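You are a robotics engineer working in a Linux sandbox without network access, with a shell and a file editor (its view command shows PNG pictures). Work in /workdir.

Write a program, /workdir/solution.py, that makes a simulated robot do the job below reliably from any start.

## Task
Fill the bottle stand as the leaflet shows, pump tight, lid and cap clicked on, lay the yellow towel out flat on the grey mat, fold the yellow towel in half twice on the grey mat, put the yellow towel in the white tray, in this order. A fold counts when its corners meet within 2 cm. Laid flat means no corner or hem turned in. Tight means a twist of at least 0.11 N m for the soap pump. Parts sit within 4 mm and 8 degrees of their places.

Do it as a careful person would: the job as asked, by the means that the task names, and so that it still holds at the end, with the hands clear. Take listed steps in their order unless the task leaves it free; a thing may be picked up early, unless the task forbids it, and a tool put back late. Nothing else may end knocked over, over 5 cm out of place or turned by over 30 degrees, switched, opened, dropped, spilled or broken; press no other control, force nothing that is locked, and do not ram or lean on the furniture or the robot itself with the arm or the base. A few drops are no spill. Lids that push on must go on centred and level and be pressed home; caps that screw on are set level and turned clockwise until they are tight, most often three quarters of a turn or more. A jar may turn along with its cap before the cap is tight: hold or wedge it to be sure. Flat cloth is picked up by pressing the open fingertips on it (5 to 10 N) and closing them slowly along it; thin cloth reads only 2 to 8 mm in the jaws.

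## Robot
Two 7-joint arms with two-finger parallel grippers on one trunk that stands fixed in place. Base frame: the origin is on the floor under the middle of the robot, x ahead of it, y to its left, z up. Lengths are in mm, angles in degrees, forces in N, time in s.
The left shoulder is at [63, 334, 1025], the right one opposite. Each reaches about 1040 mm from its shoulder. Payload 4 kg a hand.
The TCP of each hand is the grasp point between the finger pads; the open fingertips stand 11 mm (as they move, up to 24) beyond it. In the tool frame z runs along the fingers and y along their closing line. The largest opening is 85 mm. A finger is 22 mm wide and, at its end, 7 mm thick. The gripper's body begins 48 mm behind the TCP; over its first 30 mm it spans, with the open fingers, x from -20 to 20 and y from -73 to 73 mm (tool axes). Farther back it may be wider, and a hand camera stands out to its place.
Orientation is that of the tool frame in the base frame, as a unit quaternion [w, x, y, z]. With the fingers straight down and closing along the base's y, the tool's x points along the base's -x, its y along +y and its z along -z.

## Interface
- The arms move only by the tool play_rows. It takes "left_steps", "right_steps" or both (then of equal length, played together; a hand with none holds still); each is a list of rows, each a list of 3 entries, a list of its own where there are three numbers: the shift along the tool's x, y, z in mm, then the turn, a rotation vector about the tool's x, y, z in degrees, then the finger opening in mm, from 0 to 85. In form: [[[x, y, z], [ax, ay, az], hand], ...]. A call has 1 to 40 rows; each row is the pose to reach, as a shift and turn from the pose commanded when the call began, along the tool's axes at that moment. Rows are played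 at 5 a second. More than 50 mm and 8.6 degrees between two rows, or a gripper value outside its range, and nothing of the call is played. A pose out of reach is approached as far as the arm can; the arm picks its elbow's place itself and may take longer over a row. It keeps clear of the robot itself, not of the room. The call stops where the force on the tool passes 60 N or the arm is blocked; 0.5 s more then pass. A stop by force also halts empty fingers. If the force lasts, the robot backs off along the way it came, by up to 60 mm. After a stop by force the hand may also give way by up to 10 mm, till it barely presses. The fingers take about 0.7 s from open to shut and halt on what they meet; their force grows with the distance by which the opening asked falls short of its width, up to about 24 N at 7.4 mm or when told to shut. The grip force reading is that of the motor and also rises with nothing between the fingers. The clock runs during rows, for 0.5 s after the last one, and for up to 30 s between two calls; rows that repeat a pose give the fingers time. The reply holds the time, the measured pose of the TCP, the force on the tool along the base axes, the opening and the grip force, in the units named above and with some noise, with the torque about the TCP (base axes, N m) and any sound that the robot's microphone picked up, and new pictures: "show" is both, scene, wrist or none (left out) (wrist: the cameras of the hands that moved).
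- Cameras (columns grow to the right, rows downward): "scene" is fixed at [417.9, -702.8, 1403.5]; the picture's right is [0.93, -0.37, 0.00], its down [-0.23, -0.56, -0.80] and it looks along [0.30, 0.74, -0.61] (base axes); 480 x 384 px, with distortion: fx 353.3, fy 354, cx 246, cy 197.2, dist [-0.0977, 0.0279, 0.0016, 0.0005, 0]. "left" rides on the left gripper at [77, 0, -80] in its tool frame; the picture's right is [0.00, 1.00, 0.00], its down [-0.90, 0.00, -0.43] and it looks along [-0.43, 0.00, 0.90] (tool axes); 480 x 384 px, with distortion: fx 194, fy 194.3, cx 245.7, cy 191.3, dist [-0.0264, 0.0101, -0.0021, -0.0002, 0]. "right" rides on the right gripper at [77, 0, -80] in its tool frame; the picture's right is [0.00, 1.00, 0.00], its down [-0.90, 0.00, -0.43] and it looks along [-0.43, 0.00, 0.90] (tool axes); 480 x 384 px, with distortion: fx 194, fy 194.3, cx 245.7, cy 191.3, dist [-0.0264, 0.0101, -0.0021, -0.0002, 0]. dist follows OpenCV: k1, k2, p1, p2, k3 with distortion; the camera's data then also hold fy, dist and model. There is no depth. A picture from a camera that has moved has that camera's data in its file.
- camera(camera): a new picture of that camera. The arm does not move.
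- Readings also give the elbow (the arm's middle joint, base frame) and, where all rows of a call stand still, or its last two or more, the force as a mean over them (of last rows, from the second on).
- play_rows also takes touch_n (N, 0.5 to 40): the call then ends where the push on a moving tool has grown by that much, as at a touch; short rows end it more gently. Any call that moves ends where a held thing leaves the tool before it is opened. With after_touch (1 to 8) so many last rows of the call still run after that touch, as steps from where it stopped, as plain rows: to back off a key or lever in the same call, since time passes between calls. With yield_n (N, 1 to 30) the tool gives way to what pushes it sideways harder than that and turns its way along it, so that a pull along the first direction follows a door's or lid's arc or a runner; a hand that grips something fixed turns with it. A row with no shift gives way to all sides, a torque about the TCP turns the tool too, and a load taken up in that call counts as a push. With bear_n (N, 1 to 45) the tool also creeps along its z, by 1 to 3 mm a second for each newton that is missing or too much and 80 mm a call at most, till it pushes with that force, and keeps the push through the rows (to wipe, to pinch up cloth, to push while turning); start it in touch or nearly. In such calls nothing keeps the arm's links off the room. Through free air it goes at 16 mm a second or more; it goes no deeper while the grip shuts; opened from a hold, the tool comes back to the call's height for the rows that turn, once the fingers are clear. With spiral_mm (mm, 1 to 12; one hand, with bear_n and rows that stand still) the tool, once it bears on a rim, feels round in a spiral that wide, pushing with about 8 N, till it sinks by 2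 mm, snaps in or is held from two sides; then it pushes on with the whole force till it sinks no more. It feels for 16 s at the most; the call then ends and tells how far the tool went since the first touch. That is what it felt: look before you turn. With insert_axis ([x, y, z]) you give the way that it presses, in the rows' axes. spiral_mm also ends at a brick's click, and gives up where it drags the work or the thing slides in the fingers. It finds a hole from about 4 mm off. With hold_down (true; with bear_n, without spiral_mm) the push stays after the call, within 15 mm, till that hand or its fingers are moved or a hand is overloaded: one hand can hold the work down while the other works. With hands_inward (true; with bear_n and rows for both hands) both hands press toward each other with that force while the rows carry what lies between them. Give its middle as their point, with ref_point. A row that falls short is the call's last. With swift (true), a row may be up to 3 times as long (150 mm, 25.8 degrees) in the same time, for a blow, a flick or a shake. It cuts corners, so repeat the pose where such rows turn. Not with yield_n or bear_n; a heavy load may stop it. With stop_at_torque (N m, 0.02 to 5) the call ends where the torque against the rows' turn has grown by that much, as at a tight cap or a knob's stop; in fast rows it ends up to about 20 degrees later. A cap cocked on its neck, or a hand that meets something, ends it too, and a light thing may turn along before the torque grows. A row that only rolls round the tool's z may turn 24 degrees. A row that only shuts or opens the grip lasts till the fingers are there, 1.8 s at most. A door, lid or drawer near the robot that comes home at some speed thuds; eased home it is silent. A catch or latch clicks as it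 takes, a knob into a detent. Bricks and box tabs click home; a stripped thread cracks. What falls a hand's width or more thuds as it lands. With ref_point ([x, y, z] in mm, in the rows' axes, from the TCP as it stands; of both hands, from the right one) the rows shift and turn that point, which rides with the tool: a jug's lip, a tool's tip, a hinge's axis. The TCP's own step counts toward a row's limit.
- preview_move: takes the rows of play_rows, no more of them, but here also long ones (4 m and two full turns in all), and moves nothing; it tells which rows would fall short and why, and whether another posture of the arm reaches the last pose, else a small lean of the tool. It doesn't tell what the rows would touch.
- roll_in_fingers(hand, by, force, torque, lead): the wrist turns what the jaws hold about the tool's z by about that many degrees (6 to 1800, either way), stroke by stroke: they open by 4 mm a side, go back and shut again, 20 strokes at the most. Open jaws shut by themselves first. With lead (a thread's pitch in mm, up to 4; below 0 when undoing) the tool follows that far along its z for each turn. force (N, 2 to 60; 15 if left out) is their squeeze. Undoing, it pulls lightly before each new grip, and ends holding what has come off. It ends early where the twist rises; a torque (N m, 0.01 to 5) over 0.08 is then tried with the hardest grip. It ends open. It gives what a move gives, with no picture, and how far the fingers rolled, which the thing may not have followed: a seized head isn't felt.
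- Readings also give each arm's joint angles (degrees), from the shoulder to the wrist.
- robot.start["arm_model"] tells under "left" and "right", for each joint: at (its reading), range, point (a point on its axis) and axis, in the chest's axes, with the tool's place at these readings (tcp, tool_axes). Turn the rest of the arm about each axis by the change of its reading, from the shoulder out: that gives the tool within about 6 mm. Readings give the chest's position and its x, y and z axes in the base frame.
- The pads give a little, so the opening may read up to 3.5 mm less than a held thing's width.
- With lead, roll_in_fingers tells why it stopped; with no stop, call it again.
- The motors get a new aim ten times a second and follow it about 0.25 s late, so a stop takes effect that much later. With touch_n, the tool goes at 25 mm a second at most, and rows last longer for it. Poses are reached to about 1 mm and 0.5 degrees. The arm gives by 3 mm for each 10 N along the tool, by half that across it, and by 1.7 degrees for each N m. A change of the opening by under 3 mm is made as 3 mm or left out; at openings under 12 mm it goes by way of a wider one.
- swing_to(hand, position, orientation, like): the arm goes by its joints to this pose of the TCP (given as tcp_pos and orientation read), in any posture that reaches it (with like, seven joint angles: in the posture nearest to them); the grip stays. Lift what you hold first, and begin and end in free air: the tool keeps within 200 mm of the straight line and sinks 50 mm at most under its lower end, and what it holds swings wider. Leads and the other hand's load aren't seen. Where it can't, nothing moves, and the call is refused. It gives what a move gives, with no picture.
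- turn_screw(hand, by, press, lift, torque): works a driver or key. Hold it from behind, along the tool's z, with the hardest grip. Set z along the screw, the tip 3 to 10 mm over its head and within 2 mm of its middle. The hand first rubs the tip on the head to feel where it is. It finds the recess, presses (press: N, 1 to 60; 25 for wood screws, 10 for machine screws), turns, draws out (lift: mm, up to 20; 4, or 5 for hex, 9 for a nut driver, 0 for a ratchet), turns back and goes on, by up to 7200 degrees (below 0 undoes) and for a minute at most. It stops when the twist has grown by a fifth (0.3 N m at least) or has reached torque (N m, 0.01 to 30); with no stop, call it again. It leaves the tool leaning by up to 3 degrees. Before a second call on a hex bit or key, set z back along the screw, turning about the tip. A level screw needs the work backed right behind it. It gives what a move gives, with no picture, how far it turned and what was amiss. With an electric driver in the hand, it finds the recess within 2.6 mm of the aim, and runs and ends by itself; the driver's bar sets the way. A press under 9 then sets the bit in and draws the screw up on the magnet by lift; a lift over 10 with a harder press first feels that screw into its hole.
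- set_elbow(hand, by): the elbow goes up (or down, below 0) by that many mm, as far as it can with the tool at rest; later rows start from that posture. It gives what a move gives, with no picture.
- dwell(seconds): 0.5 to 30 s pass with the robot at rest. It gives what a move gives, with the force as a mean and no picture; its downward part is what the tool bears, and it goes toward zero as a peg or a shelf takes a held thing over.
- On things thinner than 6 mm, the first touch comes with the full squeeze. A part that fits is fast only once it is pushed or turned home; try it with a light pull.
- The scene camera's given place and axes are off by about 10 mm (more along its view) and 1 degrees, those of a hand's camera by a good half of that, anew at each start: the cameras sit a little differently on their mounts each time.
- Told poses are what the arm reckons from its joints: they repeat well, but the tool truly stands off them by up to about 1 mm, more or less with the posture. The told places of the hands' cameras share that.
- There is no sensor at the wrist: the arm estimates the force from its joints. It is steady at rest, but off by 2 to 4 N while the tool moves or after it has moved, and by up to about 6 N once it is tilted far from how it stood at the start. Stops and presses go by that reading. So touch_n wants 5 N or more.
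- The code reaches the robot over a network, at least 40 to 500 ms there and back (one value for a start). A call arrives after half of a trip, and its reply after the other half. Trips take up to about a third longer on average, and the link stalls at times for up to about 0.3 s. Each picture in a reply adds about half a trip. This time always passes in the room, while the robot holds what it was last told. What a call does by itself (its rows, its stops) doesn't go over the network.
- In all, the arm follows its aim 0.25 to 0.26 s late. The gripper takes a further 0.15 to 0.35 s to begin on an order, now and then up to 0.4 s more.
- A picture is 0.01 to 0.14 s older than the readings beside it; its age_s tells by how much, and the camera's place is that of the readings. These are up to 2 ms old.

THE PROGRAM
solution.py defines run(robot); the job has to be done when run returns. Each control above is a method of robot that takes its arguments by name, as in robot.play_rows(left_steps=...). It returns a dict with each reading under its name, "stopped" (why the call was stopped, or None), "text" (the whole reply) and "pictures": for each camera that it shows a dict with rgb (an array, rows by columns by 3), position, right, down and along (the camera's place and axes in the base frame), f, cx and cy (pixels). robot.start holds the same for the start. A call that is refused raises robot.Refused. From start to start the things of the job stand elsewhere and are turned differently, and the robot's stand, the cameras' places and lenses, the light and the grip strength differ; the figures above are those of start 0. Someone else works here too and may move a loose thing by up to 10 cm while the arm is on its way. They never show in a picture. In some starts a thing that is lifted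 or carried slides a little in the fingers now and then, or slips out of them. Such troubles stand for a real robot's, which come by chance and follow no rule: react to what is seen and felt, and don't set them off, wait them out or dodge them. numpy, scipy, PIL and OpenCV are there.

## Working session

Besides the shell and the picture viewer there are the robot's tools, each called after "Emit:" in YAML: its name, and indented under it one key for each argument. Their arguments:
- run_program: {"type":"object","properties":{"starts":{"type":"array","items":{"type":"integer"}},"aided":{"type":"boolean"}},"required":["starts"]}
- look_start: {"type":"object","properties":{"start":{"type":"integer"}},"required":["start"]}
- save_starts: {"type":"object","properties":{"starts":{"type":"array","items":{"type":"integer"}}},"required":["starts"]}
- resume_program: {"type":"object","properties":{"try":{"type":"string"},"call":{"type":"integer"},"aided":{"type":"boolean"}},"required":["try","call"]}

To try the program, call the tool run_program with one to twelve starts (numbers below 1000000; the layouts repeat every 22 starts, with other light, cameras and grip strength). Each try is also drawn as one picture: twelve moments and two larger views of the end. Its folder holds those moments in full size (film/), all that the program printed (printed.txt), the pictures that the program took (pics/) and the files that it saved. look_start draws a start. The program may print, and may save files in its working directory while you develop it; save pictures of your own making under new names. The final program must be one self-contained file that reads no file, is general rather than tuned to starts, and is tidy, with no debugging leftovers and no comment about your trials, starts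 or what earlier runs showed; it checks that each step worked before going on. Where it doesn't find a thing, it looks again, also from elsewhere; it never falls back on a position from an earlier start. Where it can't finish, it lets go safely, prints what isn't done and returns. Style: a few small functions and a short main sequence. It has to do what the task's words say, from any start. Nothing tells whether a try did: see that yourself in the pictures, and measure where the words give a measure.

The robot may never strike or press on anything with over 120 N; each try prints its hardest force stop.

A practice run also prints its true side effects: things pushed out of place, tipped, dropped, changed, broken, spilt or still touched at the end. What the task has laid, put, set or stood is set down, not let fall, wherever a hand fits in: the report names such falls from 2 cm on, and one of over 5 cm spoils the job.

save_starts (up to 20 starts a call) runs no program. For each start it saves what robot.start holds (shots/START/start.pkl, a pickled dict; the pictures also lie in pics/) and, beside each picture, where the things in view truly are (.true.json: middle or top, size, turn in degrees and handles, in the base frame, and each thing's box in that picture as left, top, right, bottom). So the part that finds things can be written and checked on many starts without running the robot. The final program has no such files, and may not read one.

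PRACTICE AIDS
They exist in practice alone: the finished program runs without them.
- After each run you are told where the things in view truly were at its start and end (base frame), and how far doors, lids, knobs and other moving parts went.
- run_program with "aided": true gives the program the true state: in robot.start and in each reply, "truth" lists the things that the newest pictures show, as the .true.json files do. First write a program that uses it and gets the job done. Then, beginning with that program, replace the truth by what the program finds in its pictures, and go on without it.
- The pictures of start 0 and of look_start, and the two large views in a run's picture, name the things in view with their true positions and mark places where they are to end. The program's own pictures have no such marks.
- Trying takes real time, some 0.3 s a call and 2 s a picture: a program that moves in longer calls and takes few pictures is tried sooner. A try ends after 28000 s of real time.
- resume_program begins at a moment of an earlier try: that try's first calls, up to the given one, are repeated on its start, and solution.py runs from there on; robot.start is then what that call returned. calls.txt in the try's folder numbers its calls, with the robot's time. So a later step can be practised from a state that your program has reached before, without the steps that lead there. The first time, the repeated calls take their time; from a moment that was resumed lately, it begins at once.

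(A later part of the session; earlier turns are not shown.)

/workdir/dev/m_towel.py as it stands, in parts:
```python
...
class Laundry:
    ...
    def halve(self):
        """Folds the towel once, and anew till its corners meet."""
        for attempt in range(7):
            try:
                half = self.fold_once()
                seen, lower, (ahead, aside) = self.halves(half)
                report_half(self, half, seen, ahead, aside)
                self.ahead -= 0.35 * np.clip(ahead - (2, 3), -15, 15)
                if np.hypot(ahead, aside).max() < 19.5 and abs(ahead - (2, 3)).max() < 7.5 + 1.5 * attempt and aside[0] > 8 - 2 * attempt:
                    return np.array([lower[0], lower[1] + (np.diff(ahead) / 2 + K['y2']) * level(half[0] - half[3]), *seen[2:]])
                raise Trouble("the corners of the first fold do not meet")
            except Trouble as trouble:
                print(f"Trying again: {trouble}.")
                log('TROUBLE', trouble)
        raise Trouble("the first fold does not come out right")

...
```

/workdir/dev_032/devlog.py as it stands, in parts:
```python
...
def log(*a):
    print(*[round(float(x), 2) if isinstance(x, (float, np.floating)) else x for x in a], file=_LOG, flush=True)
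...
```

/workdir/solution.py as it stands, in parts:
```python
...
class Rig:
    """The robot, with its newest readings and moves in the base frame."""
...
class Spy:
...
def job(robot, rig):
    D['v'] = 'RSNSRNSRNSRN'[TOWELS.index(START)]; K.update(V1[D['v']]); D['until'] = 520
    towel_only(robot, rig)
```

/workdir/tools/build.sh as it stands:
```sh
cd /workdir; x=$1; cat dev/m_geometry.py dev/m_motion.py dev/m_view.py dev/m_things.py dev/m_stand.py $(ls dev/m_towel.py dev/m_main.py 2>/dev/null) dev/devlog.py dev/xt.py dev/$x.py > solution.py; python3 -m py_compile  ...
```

Emit:
run_program:
  starts: [3,10,13,18,21,5,8,16,25,32,35,54]
  aided: true

```text
start 3: the program crashed; ended at 95 s after 42 calls; force stops 0; side effects: none; picture: runs/033_start3/film.png
truly, at the start (base frame, mm): soap bottle middle [681.0, 643.0, 791.0], turned 97.0 degrees; freshener jar middle [547.0, 464.0, 767.0], turned 97.0 degrees; gargle bottle middle [639.0, 309.0, 784.0], turned -121.0 degrees; soap pump middle [632.0, 415.0, 752.0], turned -64.0 degrees; vented lid middle [557.0, 321.0, 749.0], turned -113.0 degrees; dosing cap middle [671.0, 530.0, 752.0], turned 136.0 degrees; yellow towel middle [937.0, -196.0, 757.0], its own corners [[906.0, -217.0, 743.0], [943.0, -298.0, 744.0], [1008.0, -88.0, 743.0], [791.0, -118.0, 744.0]], 40% lying open; grey mat top [715.0, 90.0, 744.0], turned -90.0 degrees; white tray top [637.0, -268.0, 744.0], turned -94.0 degrees; pump holder middle [658.0, 411.0, 791.0], turned -93.0 degrees; white tray middle [637.0, -268.0, 752.0], turned -94.0 degrees; bottle stand middle [760.0, 413.0, 753.0], turned -90.0 degrees
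truly, at the end (base frame, mm): soap bottle middle [681.0, 643.0, 791.0], turned 97.0 degrees; freshener jar middle [547.0, 464.0, 767.0], turned 97.0 degrees; gargle bottle middle [639.0, 309.0, 784.0], turned -121.0 degrees; soap pump middle [632.0, 415.0, 752.0], turned -64.0 degrees; vented lid middle [557.0, 321.0, 749.0], turned -113.0 degrees; dosing cap middle [671.0, 530.0, 752.0], turned 136.0 degrees; yellow towel middle [937.0, -196.0, 757.0], its own corners [[906.0, -217.0, 743.0], [943.0, -298.0, 744.0], [1008.0, -88.0, 743.0], [791.0, -118.0, 744.0]], 40% lying open; grey mat top [715.0, 90.0, 744.0], turned -90.0 degrees; white tray top [637.0, -268.0, 744.0], turned -94.0 degrees; bottle stand middle [760.0, 413.0, 753.0], turned -90.0 degrees; pump holder middle [658.0, 411.0, 791.0], turned -93.0 degrees; leaflet middle [1058.0, 380.0, 873.0], turned -91.0 degrees; white tray middle [637.0, -268.0, 752.0], turned -94.0 degrees
Traceback (most recent call last):
  File "solution.py", line 1233, in run
    undone = do_job(rig)
  File "solution.py", line 1223, in do_job
    step()
    ~~~~^^
  File "solution.py", line 1087, in bring
    self.inspect(self.seats[part].base)
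    ~~~~~~~~~~~~^^^^^^^^^^^^^^^^^^^^^^^
  File "solution.py", line 911, in inspect
    report(self.rig.robot, self, 'inspect', [thing])
    ~~~~~~^^^^^^^^^^^^^^^^^^^^^^^^^^^^^^^^^^^^^^^^^^
  File "solution.py", line 1964, in report
    k = robot.T.get(t.name)
        ^^^^^^^^^^^
AttributeError: 'function' object has no attribute 'get'

start 10: the program crashed; ended at 96 s after 42 calls; force stops 0; side effects: none; picture: runs/033_start10/film.png
truly, at the start (base frame, mm): soap bottle middle [694.0, 632.0, 791.0], turned -168.0 degrees; freshener jar middle [594.0, 623.0, 767.0], turned -23.0 degrees; gargle bottle middle [660.0, 328.0, 784.0], turned -90.0 degrees; soap pump middle [653.0, 480.0, 752.0], turned 164.0 degrees; vented lid middle [560.0, 431.0, 749.0], turned -89.0 degrees; dosing cap middle [572.0, 360.0, 752.0], turned 174.0 degrees; yellow towel middle [917.0, -198.0, 759.0], its own corners [[884.0, -223.0, 743.0], [926.0, -299.0, 743.0], [996.0, -85.0, 745.0], [785.0, -95.0, 749.0]], 37% lying open; grey mat top [715.0, 90.0, 744.0], turned -90.0 degrees; white tray top [645.0, -245.0, 744.0], turned -90.0 degrees; white tray middle [645.0, -245.0, 752.0], turned -90.0 degrees; pump holder middle [652.0, 395.0, 791.0], turned -86.0 degrees
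truly, at the end (base frame, mm): soap bottle middle [694.0, 632.0, 791.0], turned -168.0 degrees; freshener jar middle [594.0, 623.0, 767.0], turned -23.0 degrees; gargle bottle middle [660.0, 328.0, 784.0], turned -90.0 degrees; soap pump middle [653.0, 480.0, 752.0], turned 164.0 degrees; vented lid middle [560.0, 431.0, 749.0], turned -89.0 degrees; dosing cap middle [572.0, 360.0, 752.0], turned 174.0 degrees; yellow towel middle [917.0, -198.0, 759.0], its own corners [[884.0, -223.0, 743.0], [926.0, -299.0, 743.0], [996.0, -85.0, 745.0], [785.0, -95.0, 749.0]], 37% lying open; grey mat top [715.0, 90.0, 744.0], turned -90.0 degrees; white tray top [645.0, -245.0, 744.0], turned -90.0 degrees; bottle stand middle [760.0, 413.0, 753.0], turned -90.0 degrees; pump holder middle [652.0, 395.0, 791.0], turned -86.0 degrees; leaflet middle [941.0, 505.0, 873.0], turned -92.0 degrees; white tray middle [645.0, -245.0, 752.0], turned -90.0 degrees
Traceback (most recent call last):
  File "solution.py", line 1233, in run
    undone = do_job(rig)
  File "solution.py", line 1223, in do_job
    step()
    ~~~~^^
  File "solution.py", line 1087, in bring
    self.inspect(self.seats[part].base)
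    ~~~~~~~~~~~~^^^^^^^^^^^^^^^^^^^^^^^
  File "solution.py", line 911, in inspect
    report(self.rig.robot, self, 'inspect', [thing])
    ~~~~~~^^^^^^^^^^^^^^^^^^^^^^^^^^^^^^^^^^^^^^^^^^
  File "solution.py", line 1964, in report
    k = robot.T.get(t.name)
        ^^^^^^^^^^^
AttributeError: 'function' object has no attribute 'get'

start 13: the program crashed; ended at 101 s after 42 calls; force stops 0; side effects: none; picture: runs/033_start13/film.png
truly, at the start (base frame, mm): soap bottle middle [733.0, 566.0, 791.0], turned 163.0 degrees; freshener jar middle [637.0, 527.0, 767.0], turned -73.0 degrees; gargle bottle middle [529.0, 321.0, 784.0], turned -83.0 degrees; soap pump middle [633.0, 380.0, 752.0], turned 160.0 degrees; vented lid middle [535.0, 403.0, 749.0], turned -63.0 degrees; dosing cap middle [544.0, 491.0, 752.0], turned -68.0 degrees; yellow towel middle [917.0, -174.0, 758.0], its own corners [[895.0, -190.0, 743.0], [928.0, -275.0, 745.0], [980.0, -52.0, 745.0], [783.0, -84.0, 747.0]], 37% lying open; grey mat top [715.0, 90.0, 744.0], turned -90.0 degrees; white tray top [634.0, -249.0, 744.0], turned -87.0 degrees; white tray middle [634.0, -249.0, 752.0], turned -87.0 degrees; pump holder middle [672.0, 355.0, 791.0], turned -96.0 degrees
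truly, at the end (base frame, mm): soap bottle middle [733.0, 566.0, 791.0], turned 163.0 degrees; freshener jar middle [637.0, 527.0, 767.0], turned -73.0 degrees; gargle bottle middle [529.0, 321.0, 784.0], turned -83.0 degrees; soap pump middle [633.0, 380.0, 752.0], turned 160.0 degrees; vented lid middle [535.0, 403.0, 749.0], turned -63.0 degrees; dosing cap middle [544.0, 491.0, 752.0], turned -68.0 degrees; yellow towel middle [917.0, -174.0, 758.0], its own corners [[895.0, -190.0, 743.0], [928.0, -275.0, 745.0], [980.0, -52.0, 745.0], [783.0, -84.0, 747.0]], 37% lying open; grey mat top [715.0, 90.0, 744.0], turned -90.0 degrees; white tray top [634.0, -249.0, 744.0], turned -87.0 degrees; pump holder middle [672.0, 355.0, 791.0], turned -96.0 degrees; bottle stand middle [760.0, 413.0, 753.0], turned -90.0 degrees; leaflet middle [1017.0, 440.0, 873.0], turned -79.0 degrees; white tray middle [634.0, -249.0, 752.0], turned -87.0 degrees
Traceback (most recent call last):
  File "solution.py", line 1233, in run
    undone = do_job(rig)
  File "solution.py", line 1223, in do_job
    step()
    ~~~~^^
  File "solution.py", line 1087, in bring
    self.inspect(self.seats[part].base)
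    ~~~~~~~~~~~~^^^^^^^^^^^^^^^^^^^^^^^
  File "solution.py", line 911, in inspect
    report(self.rig.robot, self, 'inspect', [thing])
    ~~~~~~^^^^^^^^^^^^^^^^^^^^^^^^^^^^^^^^^^^^^^^^^^
  File "solution.py", line 1964, in report
    k = robot.T.get(t.name)
        ^^^^^^^^^^^
AttributeError: 'function' object has no attribute 'get'

start 18: the program crashed; ended at 74 s after 28 calls; force stops 0; side effects: none; picture: runs/033_start18/film.png
truly, at the start (base frame, mm): soap bottle middle [870.0, -208.0, 791.0], turned 21.0 degrees; freshener jar middle [721.0, -88.0, 767.0], turned 125.0 degrees; gargle bottle middle [628.0, -300.0, 784.0], turned -141.0 degrees; soap pump middle [662.0, -124.0, 752.0], turned -132.0 degrees; vented lid middle [548.0, -178.0, 749.0], turned -21.0 degrees; dosing cap middle [583.0, -250.0, 752.0], turned -177.0 degrees; yellow towel middle [468.0, -842.0, 758.0], its own corners [[424.0, -835.0, 743.0], [402.0, -918.0, 743.0], [593.0, -803.0, 743.0], [414.0, -684.0, 749.0]], 41% lying open; grey mat top [499.0, -513.0, 744.0], turned -135.0 degrees; white tray top [182.0, -719.0, 744.0], turned -138.0 degrees; pump holder middle [679.0, -192.0, 791.0], turned -140.0 degrees; white tray middle [182.0, -719.0, 752.0], turned -138.0 degrees
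truly, at the end (base frame, mm): soap bottle middle [870.0, -208.0, 791.0], turned 21.0 degrees; freshener jar middle [721.0, -88.0, 767.0], turned 125.0 degrees; gargle bottle middle [628.0, -300.0, 784.0], turned -141.0 degrees; soap pump middle [662.0, -124.0, 752.0], turned -132.0 degrees; vented lid middle [548.0, -178.0, 749.0], turned -21.0 degrees; dosing cap middle [583.0, -250.0, 752.0], turned -177.0 degrees; yellow towel middle [468.0, -842.0, 758.0], its own corners [[424.0, -835.0, 743.0], [402.0, -918.0, 743.0], [593.0, -803.0, 743.0], [414.0, -684.0, 749.0]], 41% lying open; grey mat top [499.0, -513.0, 744.0], turned -135.0 degrees; white tray top [182.0, -719.0, 744.0], turned -138.0 degrees; leaflet middle [950.0, -537.0, 873.0], turned -135.0 degrees; bottle stand middle [759.0, -316.0, 753.0], turned -135.0 degrees; pump holder middle [679.0, -192.0, 791.0], turned -140.0 degrees
Traceback (most recent call last):
  File "solution.py", line 1233, in run
    undone = do_job(rig)
  File "solution.py", line 1223, in do_job
    step()
    ~~~~^^
  File "solution.py", line 1087, in bring
    self.inspect(self.seats[part].base)
    ~~~~~~~~~~~~^^^^^^^^^^^^^^^^^^^^^^^
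  File "solution.py", line 911, in inspect
    report(self.rig.robot, self, 'inspect', [thing])
    ~~~~~~^^^^^^^^^^^^^^^^^^^^^^^^^^^^^^^^^^^^^^^^^^
  File "solution.py", line 1964, in report
    k = robot.T.get(t.name)
        ^^^^^^^^^^^
AttributeError: 'function' object has no attribute 'get'

start 21: the program crashed; ended at 73 s after 28 calls; force stops 0; side effects: none; picture: runs/033_start21/film.png
truly, at the start (base frame, mm): soap bottle middle [703.0, -115.0, 791.0], turned 159.0 degrees; freshener jar middle [627.0, -170.0, 767.0], turned -114.0 degrees; gargle bottle middle [905.0, -186.0, 784.0], turned -131.0 degrees; soap pump middle [739.0, -181.0, 752.0], turned 41.0 degrees; vented lid middle [635.0, -296.0, 749.0], turned -168.0 degrees; dosing cap middle [577.0, -244.0, 752.0], turned 150.0 degrees; yellow towel middle [436.0, -889.0, 759.0], its own corners [[386.0, -865.0, 743.0], [368.0, -952.0, 743.0], [582.0, -913.0, 745.0], [446.0, -743.0, 743.0]], 36% lying open; grey mat top [499.0, -513.0, 744.0], turned -135.0 degrees; white tray top [197.0, -708.0, 744.0], turned -137.0 degrees
truly, at the end (base frame, mm): soap bottle middle [703.0, -115.0, 791.0], turned 159.0 degrees; freshener jar middle [627.0, -170.0, 767.0], turned -114.0 degrees; gargle bottle middle [905.0, -186.0, 784.0], turned -131.0 degrees; soap pump middle [739.0, -181.0, 752.0], turned 41.0 degrees; vented lid middle [635.0, -296.0, 749.0], turned -168.0 degrees; dosing cap middle [577.0, -244.0, 752.0], turned 150.0 degrees; yellow towel middle [436.0, -889.0, 759.0], its own corners [[386.0, -865.0, 743.0], [368.0, -952.0, 743.0], [582.0, -913.0, 745.0], [446.0, -743.0, 743.0]], 36% lying open; grey mat top [499.0, -513.0, 744.0], turned -135.0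 degrees; white tray top [197.0, -708.0, 744.0], turned -137.0 degrees; leaflet middle [834.0, -634.0, 873.0], turned -127.0 degrees; bottle stand middle [759.0, -316.0, 753.0], turned -135.0 degrees; pump holder middle [694.0, -234.0, 791.0], turned -131.0 degrees
Traceback (most recent call last):
  File "solution.py", line 1233, in run
    undone = do_job(rig)
  File "solution.py", line 1223, in do_job
    step()
    ~~~~^^
  File "solution.py", line 1087, in bring
    self.inspect(self.seats[part].base)
    ~~~~~~~~~~~~^^^^^^^^^^^^^^^^^^^^^^^
  File "solution.py", line 911, in inspect
    report(self.rig.robot, self, 'inspect', [thing])
    ~~~~~~^^^^^^^^^^^^^^^^^^^^^^^^^^^^^^^^^^^^^^^^^^
  File "solution.py", line 1964, in report
    k = robot.T.get(t.name)
        ^^^^^^^^^^^
AttributeError: 'function' object has no attribute 'get'

start 5: the program crashed; ended at 105 s after 42 calls; force stops 0; side effects: none; picture: runs/033_start5/film.png
truly, at the start (base frame, mm): soap bottle middle [637.0, 380.0, 791.0], turned 61.0 degrees; freshener jar middle [591.0, 291.0, 767.0], turned -81.0 degrees; gargle bottle middle [621.0, 130.0, 784.0], turned -76.0 degrees; soap pump middle [508.0, 372.0, 752.0], turned 103.0 degrees; vented lid middle [541.0, 189.0, 749.0], turned -83.0 degrees; dosing cap middle [539.0, 113.0, 752.0], turned -142.0 degrees; yellow towel middle [944.0, -442.0, 759.0], its own corners [[912.0, -443.0, 743.0], [939.0, -536.0, 743.0], [1068.0, -354.0, 744.0], [847.0, -320.0, 744.0]], 39% lying open; grey mat top [715.0, -110.0, 744.0], turned -90.0 degrees; white tray top [626.0, -435.0, 744.0], turned -91.0 degrees; pump holder middle [655.0, 210.0, 791.0], turned -90.0 degrees; white tray middle [626.0, -435.0, 752.0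], turned -91.0 degrees; bottle stand middle [760.0, 213.0, 753.0], turned -90.0 degrees
truly, at the end (base frame, mm): soap bottle middle [637.0, 380.0, 791.0], turned 61.0 degrees; freshener jar middle [591.0, 291.0, 767.0], turned -81.0 degrees; gargle bottle middle [621.0, 130.0, 784.0], turned -76.0 degrees; soap pump middle [508.0, 372.0, 752.0], turned 103.0 degrees; vented lid middle [541.0, 189.0, 749.0], turned -83.0 degrees; dosing cap middle [539.0, 113.0, 752.0], turned -142.0 degrees; yellow towel middle [944.0, -442.0, 759.0], its own corners [[912.0, -443.0, 743.0], [939.0, -536.0, 743.0], [1068.0, -354.0, 744.0], [847.0, -320.0, 744.0]], 39% lying open; grey mat top [715.0, -110.0, 744.0], turned -90.0 degrees; white tray top [626.0, -435.0, 744.0], turned -91.0 degrees; pump holder middle [655.0, 210.0, 791.0], turned -90.0 degrees; bottle stand middle [760.0, 213.0, 753.0], turned -90.0 degrees; leaflet middle [1008.0, 96.0, 873.0], turned -75.0 degrees; white tray middle [626.0, -435.0, 752.0], turned -91.0 degrees
Traceback (most recent call last):
  File "solution.py", line 1233, in run
    undone = do_job(rig)
  File "solution.py", line 1223, in do_job
    step()
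    ~~~~^^
  File "solution.py", line 1087, in bring
    self.inspect(self.seats[part].base)
    ~~~~~~~~~~~~^^^^^^^^^^^^^^^^^^^^^^^
  File "solution.py", line 911, in inspect
    report(self.rig.robot, self, 'inspect', [thing])
    ~~~~~~^^^^^^^^^^^^^^^^^^^^^^^^^^^^^^^^^^^^^^^^^^
  File "solution.py", line 1964, in report
    k = robot.T.get(t.name)
        ^^^^^^^^^^^
AttributeError: 'function' object has no attribute 'get'

start 8: the program crashed; ended at 102 s after 42 calls; force stops 0; side effects: none; picture: runs/033_start8/film.png
truly, at the start (base frame, mm): soap bottle middle [655.0, 498.0, 791.0], turned -90.0 degrees; freshener jar middle [569.0, 585.0, 767.0], turned -96.0 degrees; gargle bottle middle [630.0, 341.0, 784.0], turned -102.0 degrees; soap pump middle [487.0, 556.0, 752.0], turned 155.0 degrees; vented lid middle [567.0, 498.0, 749.0], turned -141.0 degrees; dosing cap middle [536.0, 361.0, 752.0], turned -123.0 degrees; yellow towel middle [943.0, -196.0, 760.0], its own corners [[909.0, -218.0, 743.0], [985.0, -288.0, 743.0], [978.0, -51.0, 744.0], [808.0, -168.0, 743.0]], 35% lying open; grey mat top [715.0, 90.0, 744.0], turned -90.0 degrees; white tray top [637.0, -283.0, 744.0], turned -88.0 degrees; white tray middle [637.0, -283.0, 752.0], turned -88.0 degrees
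truly, at the end (base frame, mm): soap bottle middle [655.0, 498.0, 791.0], turned -90.0 degrees; freshener jar middle [569.0, 585.0, 767.0], turned -96.0 degrees; gargle bottle middle [630.0, 341.0, 784.0], turned -102.0 degrees; soap pump middle [487.0, 556.0, 752.0], turned 155.0 degrees; vented lid middle [567.0, 498.0, 749.0], turned -141.0 degrees; dosing cap middle [536.0, 361.0, 752.0], turned -123.0 degrees; yellow towel middle [943.0, -196.0, 760.0], its own corners [[909.0, -218.0, 743.0], [985.0, -288.0, 743.0], [978.0, -51.0, 744.0], [808.0, -168.0, 743.0]], 35% lying open; grey mat top [715.0, 90.0, 744.0], turned -90.0 degrees; white tray top [637.0, -283.0, 744.0], turned -88.0 degrees; bottle stand middle [760.0, 413.0, 753.0], turned -90.0 degrees; pump holder middle [655.0, 410.0, 791.0], turned -90.0 degrees; leaflet middle [1056.0, 321.0, 873.0], turned -94.0 degrees; white tray middle [637.0, -283.0, 752.0], turned -88.0 degrees
Traceback (most recent call last):
  File "solution.py", line 1233, in run
    undone = do_job(rig)
  File "solution.py", line 1223, in do_job
    step()
    ~~~~^^
  File "solution.py", line 1087, in bring
    self.inspect(self.seats[part].base)
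    ~~~~~~~~~~~~^^^^^^^^^^^^^^^^^^^^^^^
  File "solution.py", line 911, in inspect
    report(self.rig.robot, self, 'inspect', [thing])
    ~~~~~~^^^^^^^^^^^^^^^^^^^^^^^^^^^^^^^^^^^^^^^^^^
  File "solution.py", line 1964, in report
    k = robot.T.get(t.name)
        ^^^^^^^^^^^
AttributeError: 'function' object has no attribute 'get'

start 16: the program crashed; ended at 136 s after 48 calls; force stops 0; side effects: none; picture: runs/033_start16/film.png
truly, at the start (base frame, mm): soap bottle middle [646.0, 610.0, 791.0], turned -53.0 degrees; freshener jar middle [560.0, 464.0, 767.0], turned -85.0 degrees; gargle bottle middle [682.0, 491.0, 784.0], turned -82.0 degrees; soap pump middle [649.0, 333.0, 759.0], turned 47.0 degrees; vented lid middle [544.0, 585.0, 749.0], turned -47.0 degrees; dosing cap middle [534.0, 382.0, 752.0], turned -116.0 degrees; yellow towel middle [901.0, -219.0, 758.0], its own corners [[878.0, -246.0, 743.0], [927.0, -320.0, 744.0], [959.0, -92.0, 745.0], [749.0, -146.0, 744.0]], 36% lying open; grey mat top [715.0, 90.0, 744.0], turned -90.0 degrees; white tray top [625.0, -278.0, 744.0], turned -89.0 degrees; pump holder middle [655.0, 410.0, 791.0], turned -90.0 degrees; bottle stand middle [760.0, 413.0, 753.0], turned -90.0 degrees; white tray middle [625.0, -278.0, 752.0], turned -89.0 degrees
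truly, at the end (base frame, mm): soap bottle middle [646.0, 610.0, 791.0], turned -53.0 degrees; freshener jar middle [560.0, 464.0, 767.0], turned -85.0 degrees; gargle bottle middle [682.0, 491.0, 784.0], turned -82.0 degrees; soap pump middle [649.0, 333.0, 759.0], turned 47.0 degrees; vented lid middle [544.0, 585.0, 749.0], turned -47.0 degrees; dosing cap middle [534.0, 382.0, 752.0], turned -116.0 degrees; yellow towel middle [901.0, -219.0, 758.0], its own corners [[878.0, -246.0, 743.0], [927.0, -320.0, 744.0], [959.0, -92.0, 745.0], [749.0, -146.0, 744.0]], 36% lying open; grey mat top [715.0, 90.0, 744.0], turned -90.0 degrees; white tray top [625.0, -278.0, 744.0], turned -89.0 degrees; bottle stand middle [760.0, 413.0, 753.0], turned -90.0 degrees; pump holder middle [655.0, 410.0, 791.0], turned -90.0 degrees; leaflet middle [1014.0, 425.0, 873.0], turned -83.0 degrees; white tray middle [625.0, -278.0, 752.0], turned -89.0 degrees
Traceback (most recent call last):
  File "solution.py", line 1233, in run
    undone = do_job(rig)
  File "solution.py", line 1223, in do_job
    step()
    ~~~~^^
  File "solution.py", line 1087, in bring
    self.inspect(self.seats[part].base)
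    ~~~~~~~~~~~~^^^^^^^^^^^^^^^^^^^^^^^
  File "solution.py", line 911, in inspect
    report(self.rig.robot, self, 'inspect', [thing])
    ~~~~~~^^^^^^^^^^^^^^^^^^^^^^^^^^^^^^^^^^^^^^^^^^
  File "solution.py", line 1964, in report
    k = robot.T.get(t.name)
        ^^^^^^^^^^^
AttributeError: 'function' object has no attribute 'get'

start 25: the program crashed; ended at 95 s after 42 calls; force stops 0; side effects: none; picture: runs/033_start25/film.png
truly, at the start (base frame, mm): soap bottle middle [681.0, 643.0, 791.0], turned 97.0 degrees; freshener jar middle [547.0, 464.0, 767.0], turned 97.0 degrees; gargle bottle middle [639.0, 309.0, 784.0], turned -121.0 degrees; soap pump middle [632.0, 415.0, 752.0], turned -64.0 degrees; vented lid middle [557.0, 321.0, 749.0], turned -113.0 degrees; dosing cap middle [671.0, 530.0, 752.0], turned 136.0 degrees; yellow towel middle [937.0, -196.0, 757.0], its own corners [[906.0, -217.0, 743.0], [943.0, -298.0, 744.0], [1008.0, -88.0, 743.0], [791.0, -118.0, 744.0]], 40% lying open; grey mat top [715.0, 90.0, 744.0], turned -90.0 degrees; white tray top [637.0, -268.0, 744.0], turned -94.0 degrees; white tray middle [637.0, -268.0, 752.0], turned -94.0 degrees; pump holder middle [658.0, 411.0, 791.0], turned -93.0 degrees; bottle stand middle [760.0, 413.0, 753.0], turned -90.0 degrees
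truly, at the end (base frame, mm): soap bottle middle [681.0, 643.0, 791.0], turned 97.0 degrees; freshener jar middle [547.0, 464.0, 767.0], turned 97.0 degrees; gargle bottle middle [639.0, 309.0, 784.0], turned -121.0 degrees; soap pump middle [632.0, 415.0, 752.0], turned -64.0 degrees; vented lid middle [557.0, 321.0, 749.0], turned -113.0 degrees; dosing cap middle [671.0, 530.0, 752.0], turned 136.0 degrees; yellow towel middle [937.0, -196.0, 757.0], its own corners [[906.0, -217.0, 743.0], [943.0, -298.0, 744.0], [1008.0, -88.0, 743.0], [791.0, -118.0, 744.0]], 40% lying open; grey mat top [715.0, 90.0, 744.0], turned -90.0 degrees; white tray top [637.0, -268.0, 744.0], turned -94.0 degrees; bottle stand middle [760.0, 413.0, 753.0], turned -90.0 degrees; pump holder middle [658.0, 411.0, 791.0], turned -93.0 degrees; leaflet middle [1058.0, 380.0, 873.0], turned -91.0 degrees; white tray middle [637.0, -268.0, 752.0], turned -94.0 degrees
Traceback (most recent call last):
  File "solution.py", line 1233, in run
    undone = do_job(rig)
  File "solution.py", line 1223, in do_job
    step()
    ~~~~^^
  File "solution.py", line 1087, in bring
    self.inspect(self.seats[part].base)
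    ~~~~~~~~~~~~^^^^^^^^^^^^^^^^^^^^^^^
  File "solution.py", line 911, in inspect
    report(self.rig.robot, self, 'inspect', [thing])
    ~~~~~~^^^^^^^^^^^^^^^^^^^^^^^^^^^^^^^^^^^^^^^^^^
  File "solution.py", line 1964, in report
    k = robot.T.get(t.name)
        ^^^^^^^^^^^
AttributeError: 'function' object has no attribute 'get'

start 32: the program crashed; ended at 94 s after 42 calls; force stops 0; side effects: none; picture: runs/033_start32/film.png
truly, at the start (base frame, mm): soap bottle middle [694.0, 632.0, 791.0], turned -168.0 degrees; freshener jar middle [594.0, 623.0, 767.0], turned -23.0 degrees; gargle bottle middle [660.0, 328.0, 784.0], turned -90.0 degrees; soap pump middle [653.0, 480.0, 752.0], turned 164.0 degrees; vented lid middle [560.0, 431.0, 749.0], turned -89.0 degrees; dosing cap middle [572.0, 360.0, 752.0], turned 174.0 degrees; yellow towel middle [917.0, -198.0, 759.0], its own corners [[884.0, -223.0, 743.0], [926.0, -299.0, 743.0], [996.0, -85.0, 745.0], [785.0, -95.0, 749.0]], 37% lying open; grey mat top [715.0, 90.0, 744.0], turned -90.0 degrees; white tray top [645.0, -245.0, 744.0], turned -90.0 degrees; white tray middle [645.0, -245.0, 752.0], turned -90.0 degrees; pump holder middle [652.0, 395.0, 791.0], turned -86.0 degrees; bottle stand middle [760.0, 413.0, 753.0], turned -90.0 degrees
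truly, at the end (base frame, mm): soap bottle middle [694.0, 632.0, 791.0], turned -168.0 degrees; freshener jar middle [594.0, 623.0, 767.0], turned -23.0 degrees; gargle bottle middle [660.0, 328.0, 784.0], turned -90.0 degrees; soap pump middle [653.0, 480.0, 752.0], turned 164.0 degrees; vented lid middle [560.0, 431.0, 749.0], turned -89.0 degrees; dosing cap middle [572.0, 360.0, 752.0], turned 174.0 degrees; yellow towel middle [917.0, -198.0, 759.0], its own corners [[884.0, -223.0, 743.0], [926.0, -299.0, 743.0], [996.0, -85.0, 745.0], [785.0, -95.0, 749.0]], 37% lying open; grey mat top [715.0, 90.0, 744.0], turned -90.0 degrees; white tray top [645.0, -245.0, 744.0], turned -90.0 degrees; bottle stand middle [760.0, 413.0, 753.0], turned -90.0 degrees; pump holder middle [652.0, 395.0, 791.0], turned -86.0 degrees; leaflet middle [941.0, 505.0, 873.0], turned -92.0 degrees; white tray middle [645.0, -245.0, 752.0], turned -90.0 degrees
Traceback (most recent call last):
  File "solution.py", line 1233, in run
    undone = do_job(rig)
  File "solution.py", line 1223, in do_job
    step()
    ~~~~^^
  File "solution.py", line 1087, in bring
    self.inspect(self.seats[part].base)
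    ~~~~~~~~~~~~^^^^^^^^^^^^^^^^^^^^^^^
  File "solution.py", line 911, in inspect
    report(self.rig.robot, self, 'inspect', [thing])
    ~~~~~~^^^^^^^^^^^^^^^^^^^^^^^^^^^^^^^^^^^^^^^^^^
  File "solution.py", line 1964, in report
    k = robot.T.get(t.name)
        ^^^^^^^^^^^
AttributeError: 'function' object has no attribute 'get'

start 35: the program crashed; ended at 97 s after 42 calls; force stops 0; side effects: none; picture: runs/033_start35/film.png
truly, at the start (base frame, mm): soap bottle middle [732.0, 566.0, 791.0], turned 163.0 degrees; freshener jar middle [636.0, 527.0, 767.0], turned -73.0 degrees; gargle bottle middle [529.0, 321.0, 784.0], turned -83.0 degrees; soap pump middle [633.0, 380.0, 752.0], turned 160.0 degrees; vented lid middle [535.0, 403.0, 749.0], turned -63.0 degrees; dosing cap middle [544.0, 491.0, 752.0], turned -68.0 degrees; yellow towel middle [917.0, -173.0, 758.0], its own corners [[895.0, -190.0, 743.0], [928.0, -275.0, 745.0], [980.0, -51.0, 745.0], [783.0, -84.0, 747.0]], 37% lying open; grey mat top [715.0, 90.0, 744.0], turned -90.0 degrees; white tray top [634.0, -249.0, 744.0], turned -87.0 degrees; pump holder middle [672.0, 355.0, 791.0], turned -96.0 degrees; white tray middle [634.0, -249.0, 752.0], turned -87.0 degrees
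truly, at the end (base frame, mm): soap bottle middle [732.0, 566.0, 791.0], turned 163.0 degrees; freshener jar middle [636.0, 527.0, 767.0], turned -73.0 degrees; gargle bottle middle [529.0, 321.0, 784.0], turned -83.0 degrees; soap pump middle [633.0, 380.0, 752.0], turned 160.0 degrees; vented lid middle [535.0, 403.0, 749.0], turned -63.0 degrees; dosing cap middle [544.0, 491.0, 752.0], turned -68.0 degrees; yellow towel middle [917.0, -173.0, 758.0], its own corners [[895.0, -190.0, 743.0], [928.0, -275.0, 745.0], [980.0, -51.0, 745.0], [783.0, -84.0, 747.0]], 37% lying open; grey mat top [715.0, 90.0, 744.0], turned -90.0 degrees; white tray top [634.0, -249.0, 744.0], turned -87.0 degrees; pump holder middle [672.0, 355.0, 791.0], turned -96.0 degrees; bottle stand middle [760.0, 413.0, 753.0], turned -90.0 degrees; leaflet middle [1017.0, 440.0, 873.0], turned -79.0 degrees; white tray middle [634.0, -249.0, 752.0], turned -87.0 degrees
Traceback (most recent call last):
  File "solution.py", line 1233, in run
    undone = do_job(rig)
  File "solution.py", line 1223, in do_job
    step()
    ~~~~^^
  File "solution.py", line 1087, in bring
    self.inspect(self.seats[part].base)
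    ~~~~~~~~~~~~^^^^^^^^^^^^^^^^^^^^^^^
  File "solution.py", line 911, in inspect
    report(self.rig.robot, self, 'inspect', [thing])
    ~~~~~~^^^^^^^^^^^^^^^^^^^^^^^^^^^^^^^^^^^^^^^^^^
  File "solution.py", line 1964, in report
    k = robot.T.get(t.name)
        ^^^^^^^^^^^
AttributeError: 'function' object has no attribute 'get'

start 54: the program crashed; ended at 109 s after 42 calls; force stops 0; side effects: none; picture: runs/033_start54/film.png
truly, at the start (base frame, mm): soap bottle middle [695.0, 632.0, 791.0], turned -168.0 degrees; freshener jar middle [594.0, 623.0, 767.0], turned -24.0 degrees; gargle bottle middle [660.0, 328.0, 784.0], turned -90.0 degrees; soap pump middle [653.0, 480.0, 752.0], turned 164.0 degrees; vented lid middle [560.0, 431.0, 749.0], turned -89.0 degrees; dosing cap middle [572.0, 360.0, 752.0], turned 174.0 degrees; yellow towel middle [917.0, -198.0, 759.0], its own corners [[883.0, -223.0, 743.0], [926.0, -299.0, 743.0], [996.0, -85.0, 745.0], [785.0, -95.0, 749.0]], 37% lying open; grey mat top [715.0, 90.0, 744.0], turned -90.0 degrees; white tray top [645.0, -245.0, 744.0], turned -90.0 degrees; white tray middle [645.0, -245.0, 752.0], turned -90.0 degrees
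truly, at the end (base frame, mm): soap bottle middle [695.0, 632.0, 791.0], turned -168.0 degrees; freshener jar middle [594.0, 623.0, 767.0], turned -24.0 degrees; gargle bottle middle [660.0, 328.0, 784.0], turned -90.0 degrees; soap pump middle [653.0, 480.0, 752.0], turned 164.0 degrees; vented lid middle [560.0, 431.0, 749.0], turned -89.0 degrees; dosing cap middle [572.0, 360.0, 752.0], turned 174.0 degrees; yellow towel middle [917.0, -198.0, 759.0], its own corners [[883.0, -223.0, 743.0], [926.0, -299.0, 743.0], [996.0, -85.0, 745.0], [785.0, -95.0, 749.0]], 37% lying open; grey mat top [715.0, 90.0, 744.0], turned -90.0 degrees; white tray top [645.0, -245.0, 744.0], turned -90.0 degrees; bottle stand middle [760.0, 413.0, 753.0], turned -90.0 degrees; pump holder middle [652.0, 395.0, 791.0], turned -86.0 degrees; leaflet middle [941.0, 505.0, 873.0], turned -92.0 degrees; white tray middle [645.0, -245.0, 752.0], turned -90.0 degrees
Traceback (most recent call last):
  File "solution.py", line 1233, in run
    undone = do_job(rig)
  File "solution.py", line 1223, in do_job
    step()
    ~~~~^^
  File "solution.py", line 1087, in bring
    self.inspect(self.seats[part].base)
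    ~~~~~~~~~~~~^^^^^^^^^^^^^^^^^^^^^^^
  File "solution.py", line 911, in inspect
    report(self.rig.robot, self, 'inspect', [thing])
    ~~~~~~^^^^^^^^^^^^^^^^^^^^^^^^^^^^^^^^^^^^^^^^^^
  File "solution.py", line 1964, in report
    k = robot.T.get(t.name)
        ^^^^^^^^^^^
AttributeError: 'function' object has no attribute 'get'
```

```bash
cd /workdir; cat > tools/fb.py <<'E'
import sys,json,glob,numpy as np
# fb.py RUN : the story of each start
f=lambda c:str(np.asarray(c).round().astype(int).tolist()).replace(' ','')
for p in sorted(glob.glob(f'/workdir/runs/{sys.argv[1]}_start*/log.txt'),key=lambda p:int(p.split('start')[1].split('/')[0])):
    st=p.split('start')[1].split('/')[0]; w=h=''; out=[]; t=''; print('==',st,end=' ')
    if len(sys.argv)>2 and st not in sys.argv[2].split(','): continue
    for l in open(p):
        if l.startswith('#') and ' t=' in l and 'None' not in l.split()[1]: t=l.split()[1]
        if l.startswith('PINCH'): w='/'.join(x.split(': ')[1] for x in l.strip()[7:-1].split(', '))
        if l.startswith('HELD'): h='/'.join(x.split(',')[0] for x in l.split('(')[1:])
        if l.startswith('SEEN'): print(l.split()[3][1:] if l.split()[3][0]=='0' else l.split()[3],end=' ')
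        if l.startswith('PLAN') and l.split()[1] in('lay','drag','unfold'): print(l.split()[1][0].upper(),end='')
        if l.startswith(('TROUBLE','FAILED')) and 'do not meet' not in l: print('!'+l[8:48].strip(),end=' ')
        if l.startswith(('DONE','TIME','Traceback','UNHANDY')): print(l.strip(),end=' ')
        if l[0]=='F' and l[2]==' ':
            d=json.loads(l[3:]); a=np.array(d['after'])
            if l[1]=='1': b=np.array(d['before']); print(f"\n  F1 {d['v']} #{d['n']} t{d['t']:.0f} w{w} h{h} aim{f(d['aim'])} res{f((a[2:]-a[:2])[:,:2])} got{f(d['got'])} fix{f((a-b)[:2,0])}",end=' ')
            else: print(f"\n  {l[:2]} #{d['n']} t{d['t']:.0f} w{w} S{d['spread']} seen {d['seen']} {f(a[1:,:2])}",'off'+f(d['off']) if l[1]=='T' else '',end=' ')
    print(t)
E
python3 tools/fb.py 033
```

```text
== 3 
== 5 
== 8 
== 10 
== 13 
== 16 
== 18 
== 21 
== 25 
== 32 
== 35 
== 54 
```

```bash
cd /workdir; cat >> dev/xt.py <<'E'
def run(robot):
    robot = Spy(robot); rig = robot.rig = Rig(robot)
    try: job(robot, rig)
    except TimeoutError: log('TIME')
    except Exception: log(traceback.format_exc())
E
sed -i 's#\$(ls dev/m_towel.py dev/m_main.py 2>/dev/null)#dev/m_towel.py dev/m_main.py#' tools/build.sh; sh tools/build.sh x22; grep -n "^def run\|^def job\|^class Laundry\|^def do_job" solution.py
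```

```text
2025 solution.py
1392:class Laundry:
1895:def do_job(rig):
1913:def run(robot):
2015:def run(robot):
2023:def job(robot, rig):
```

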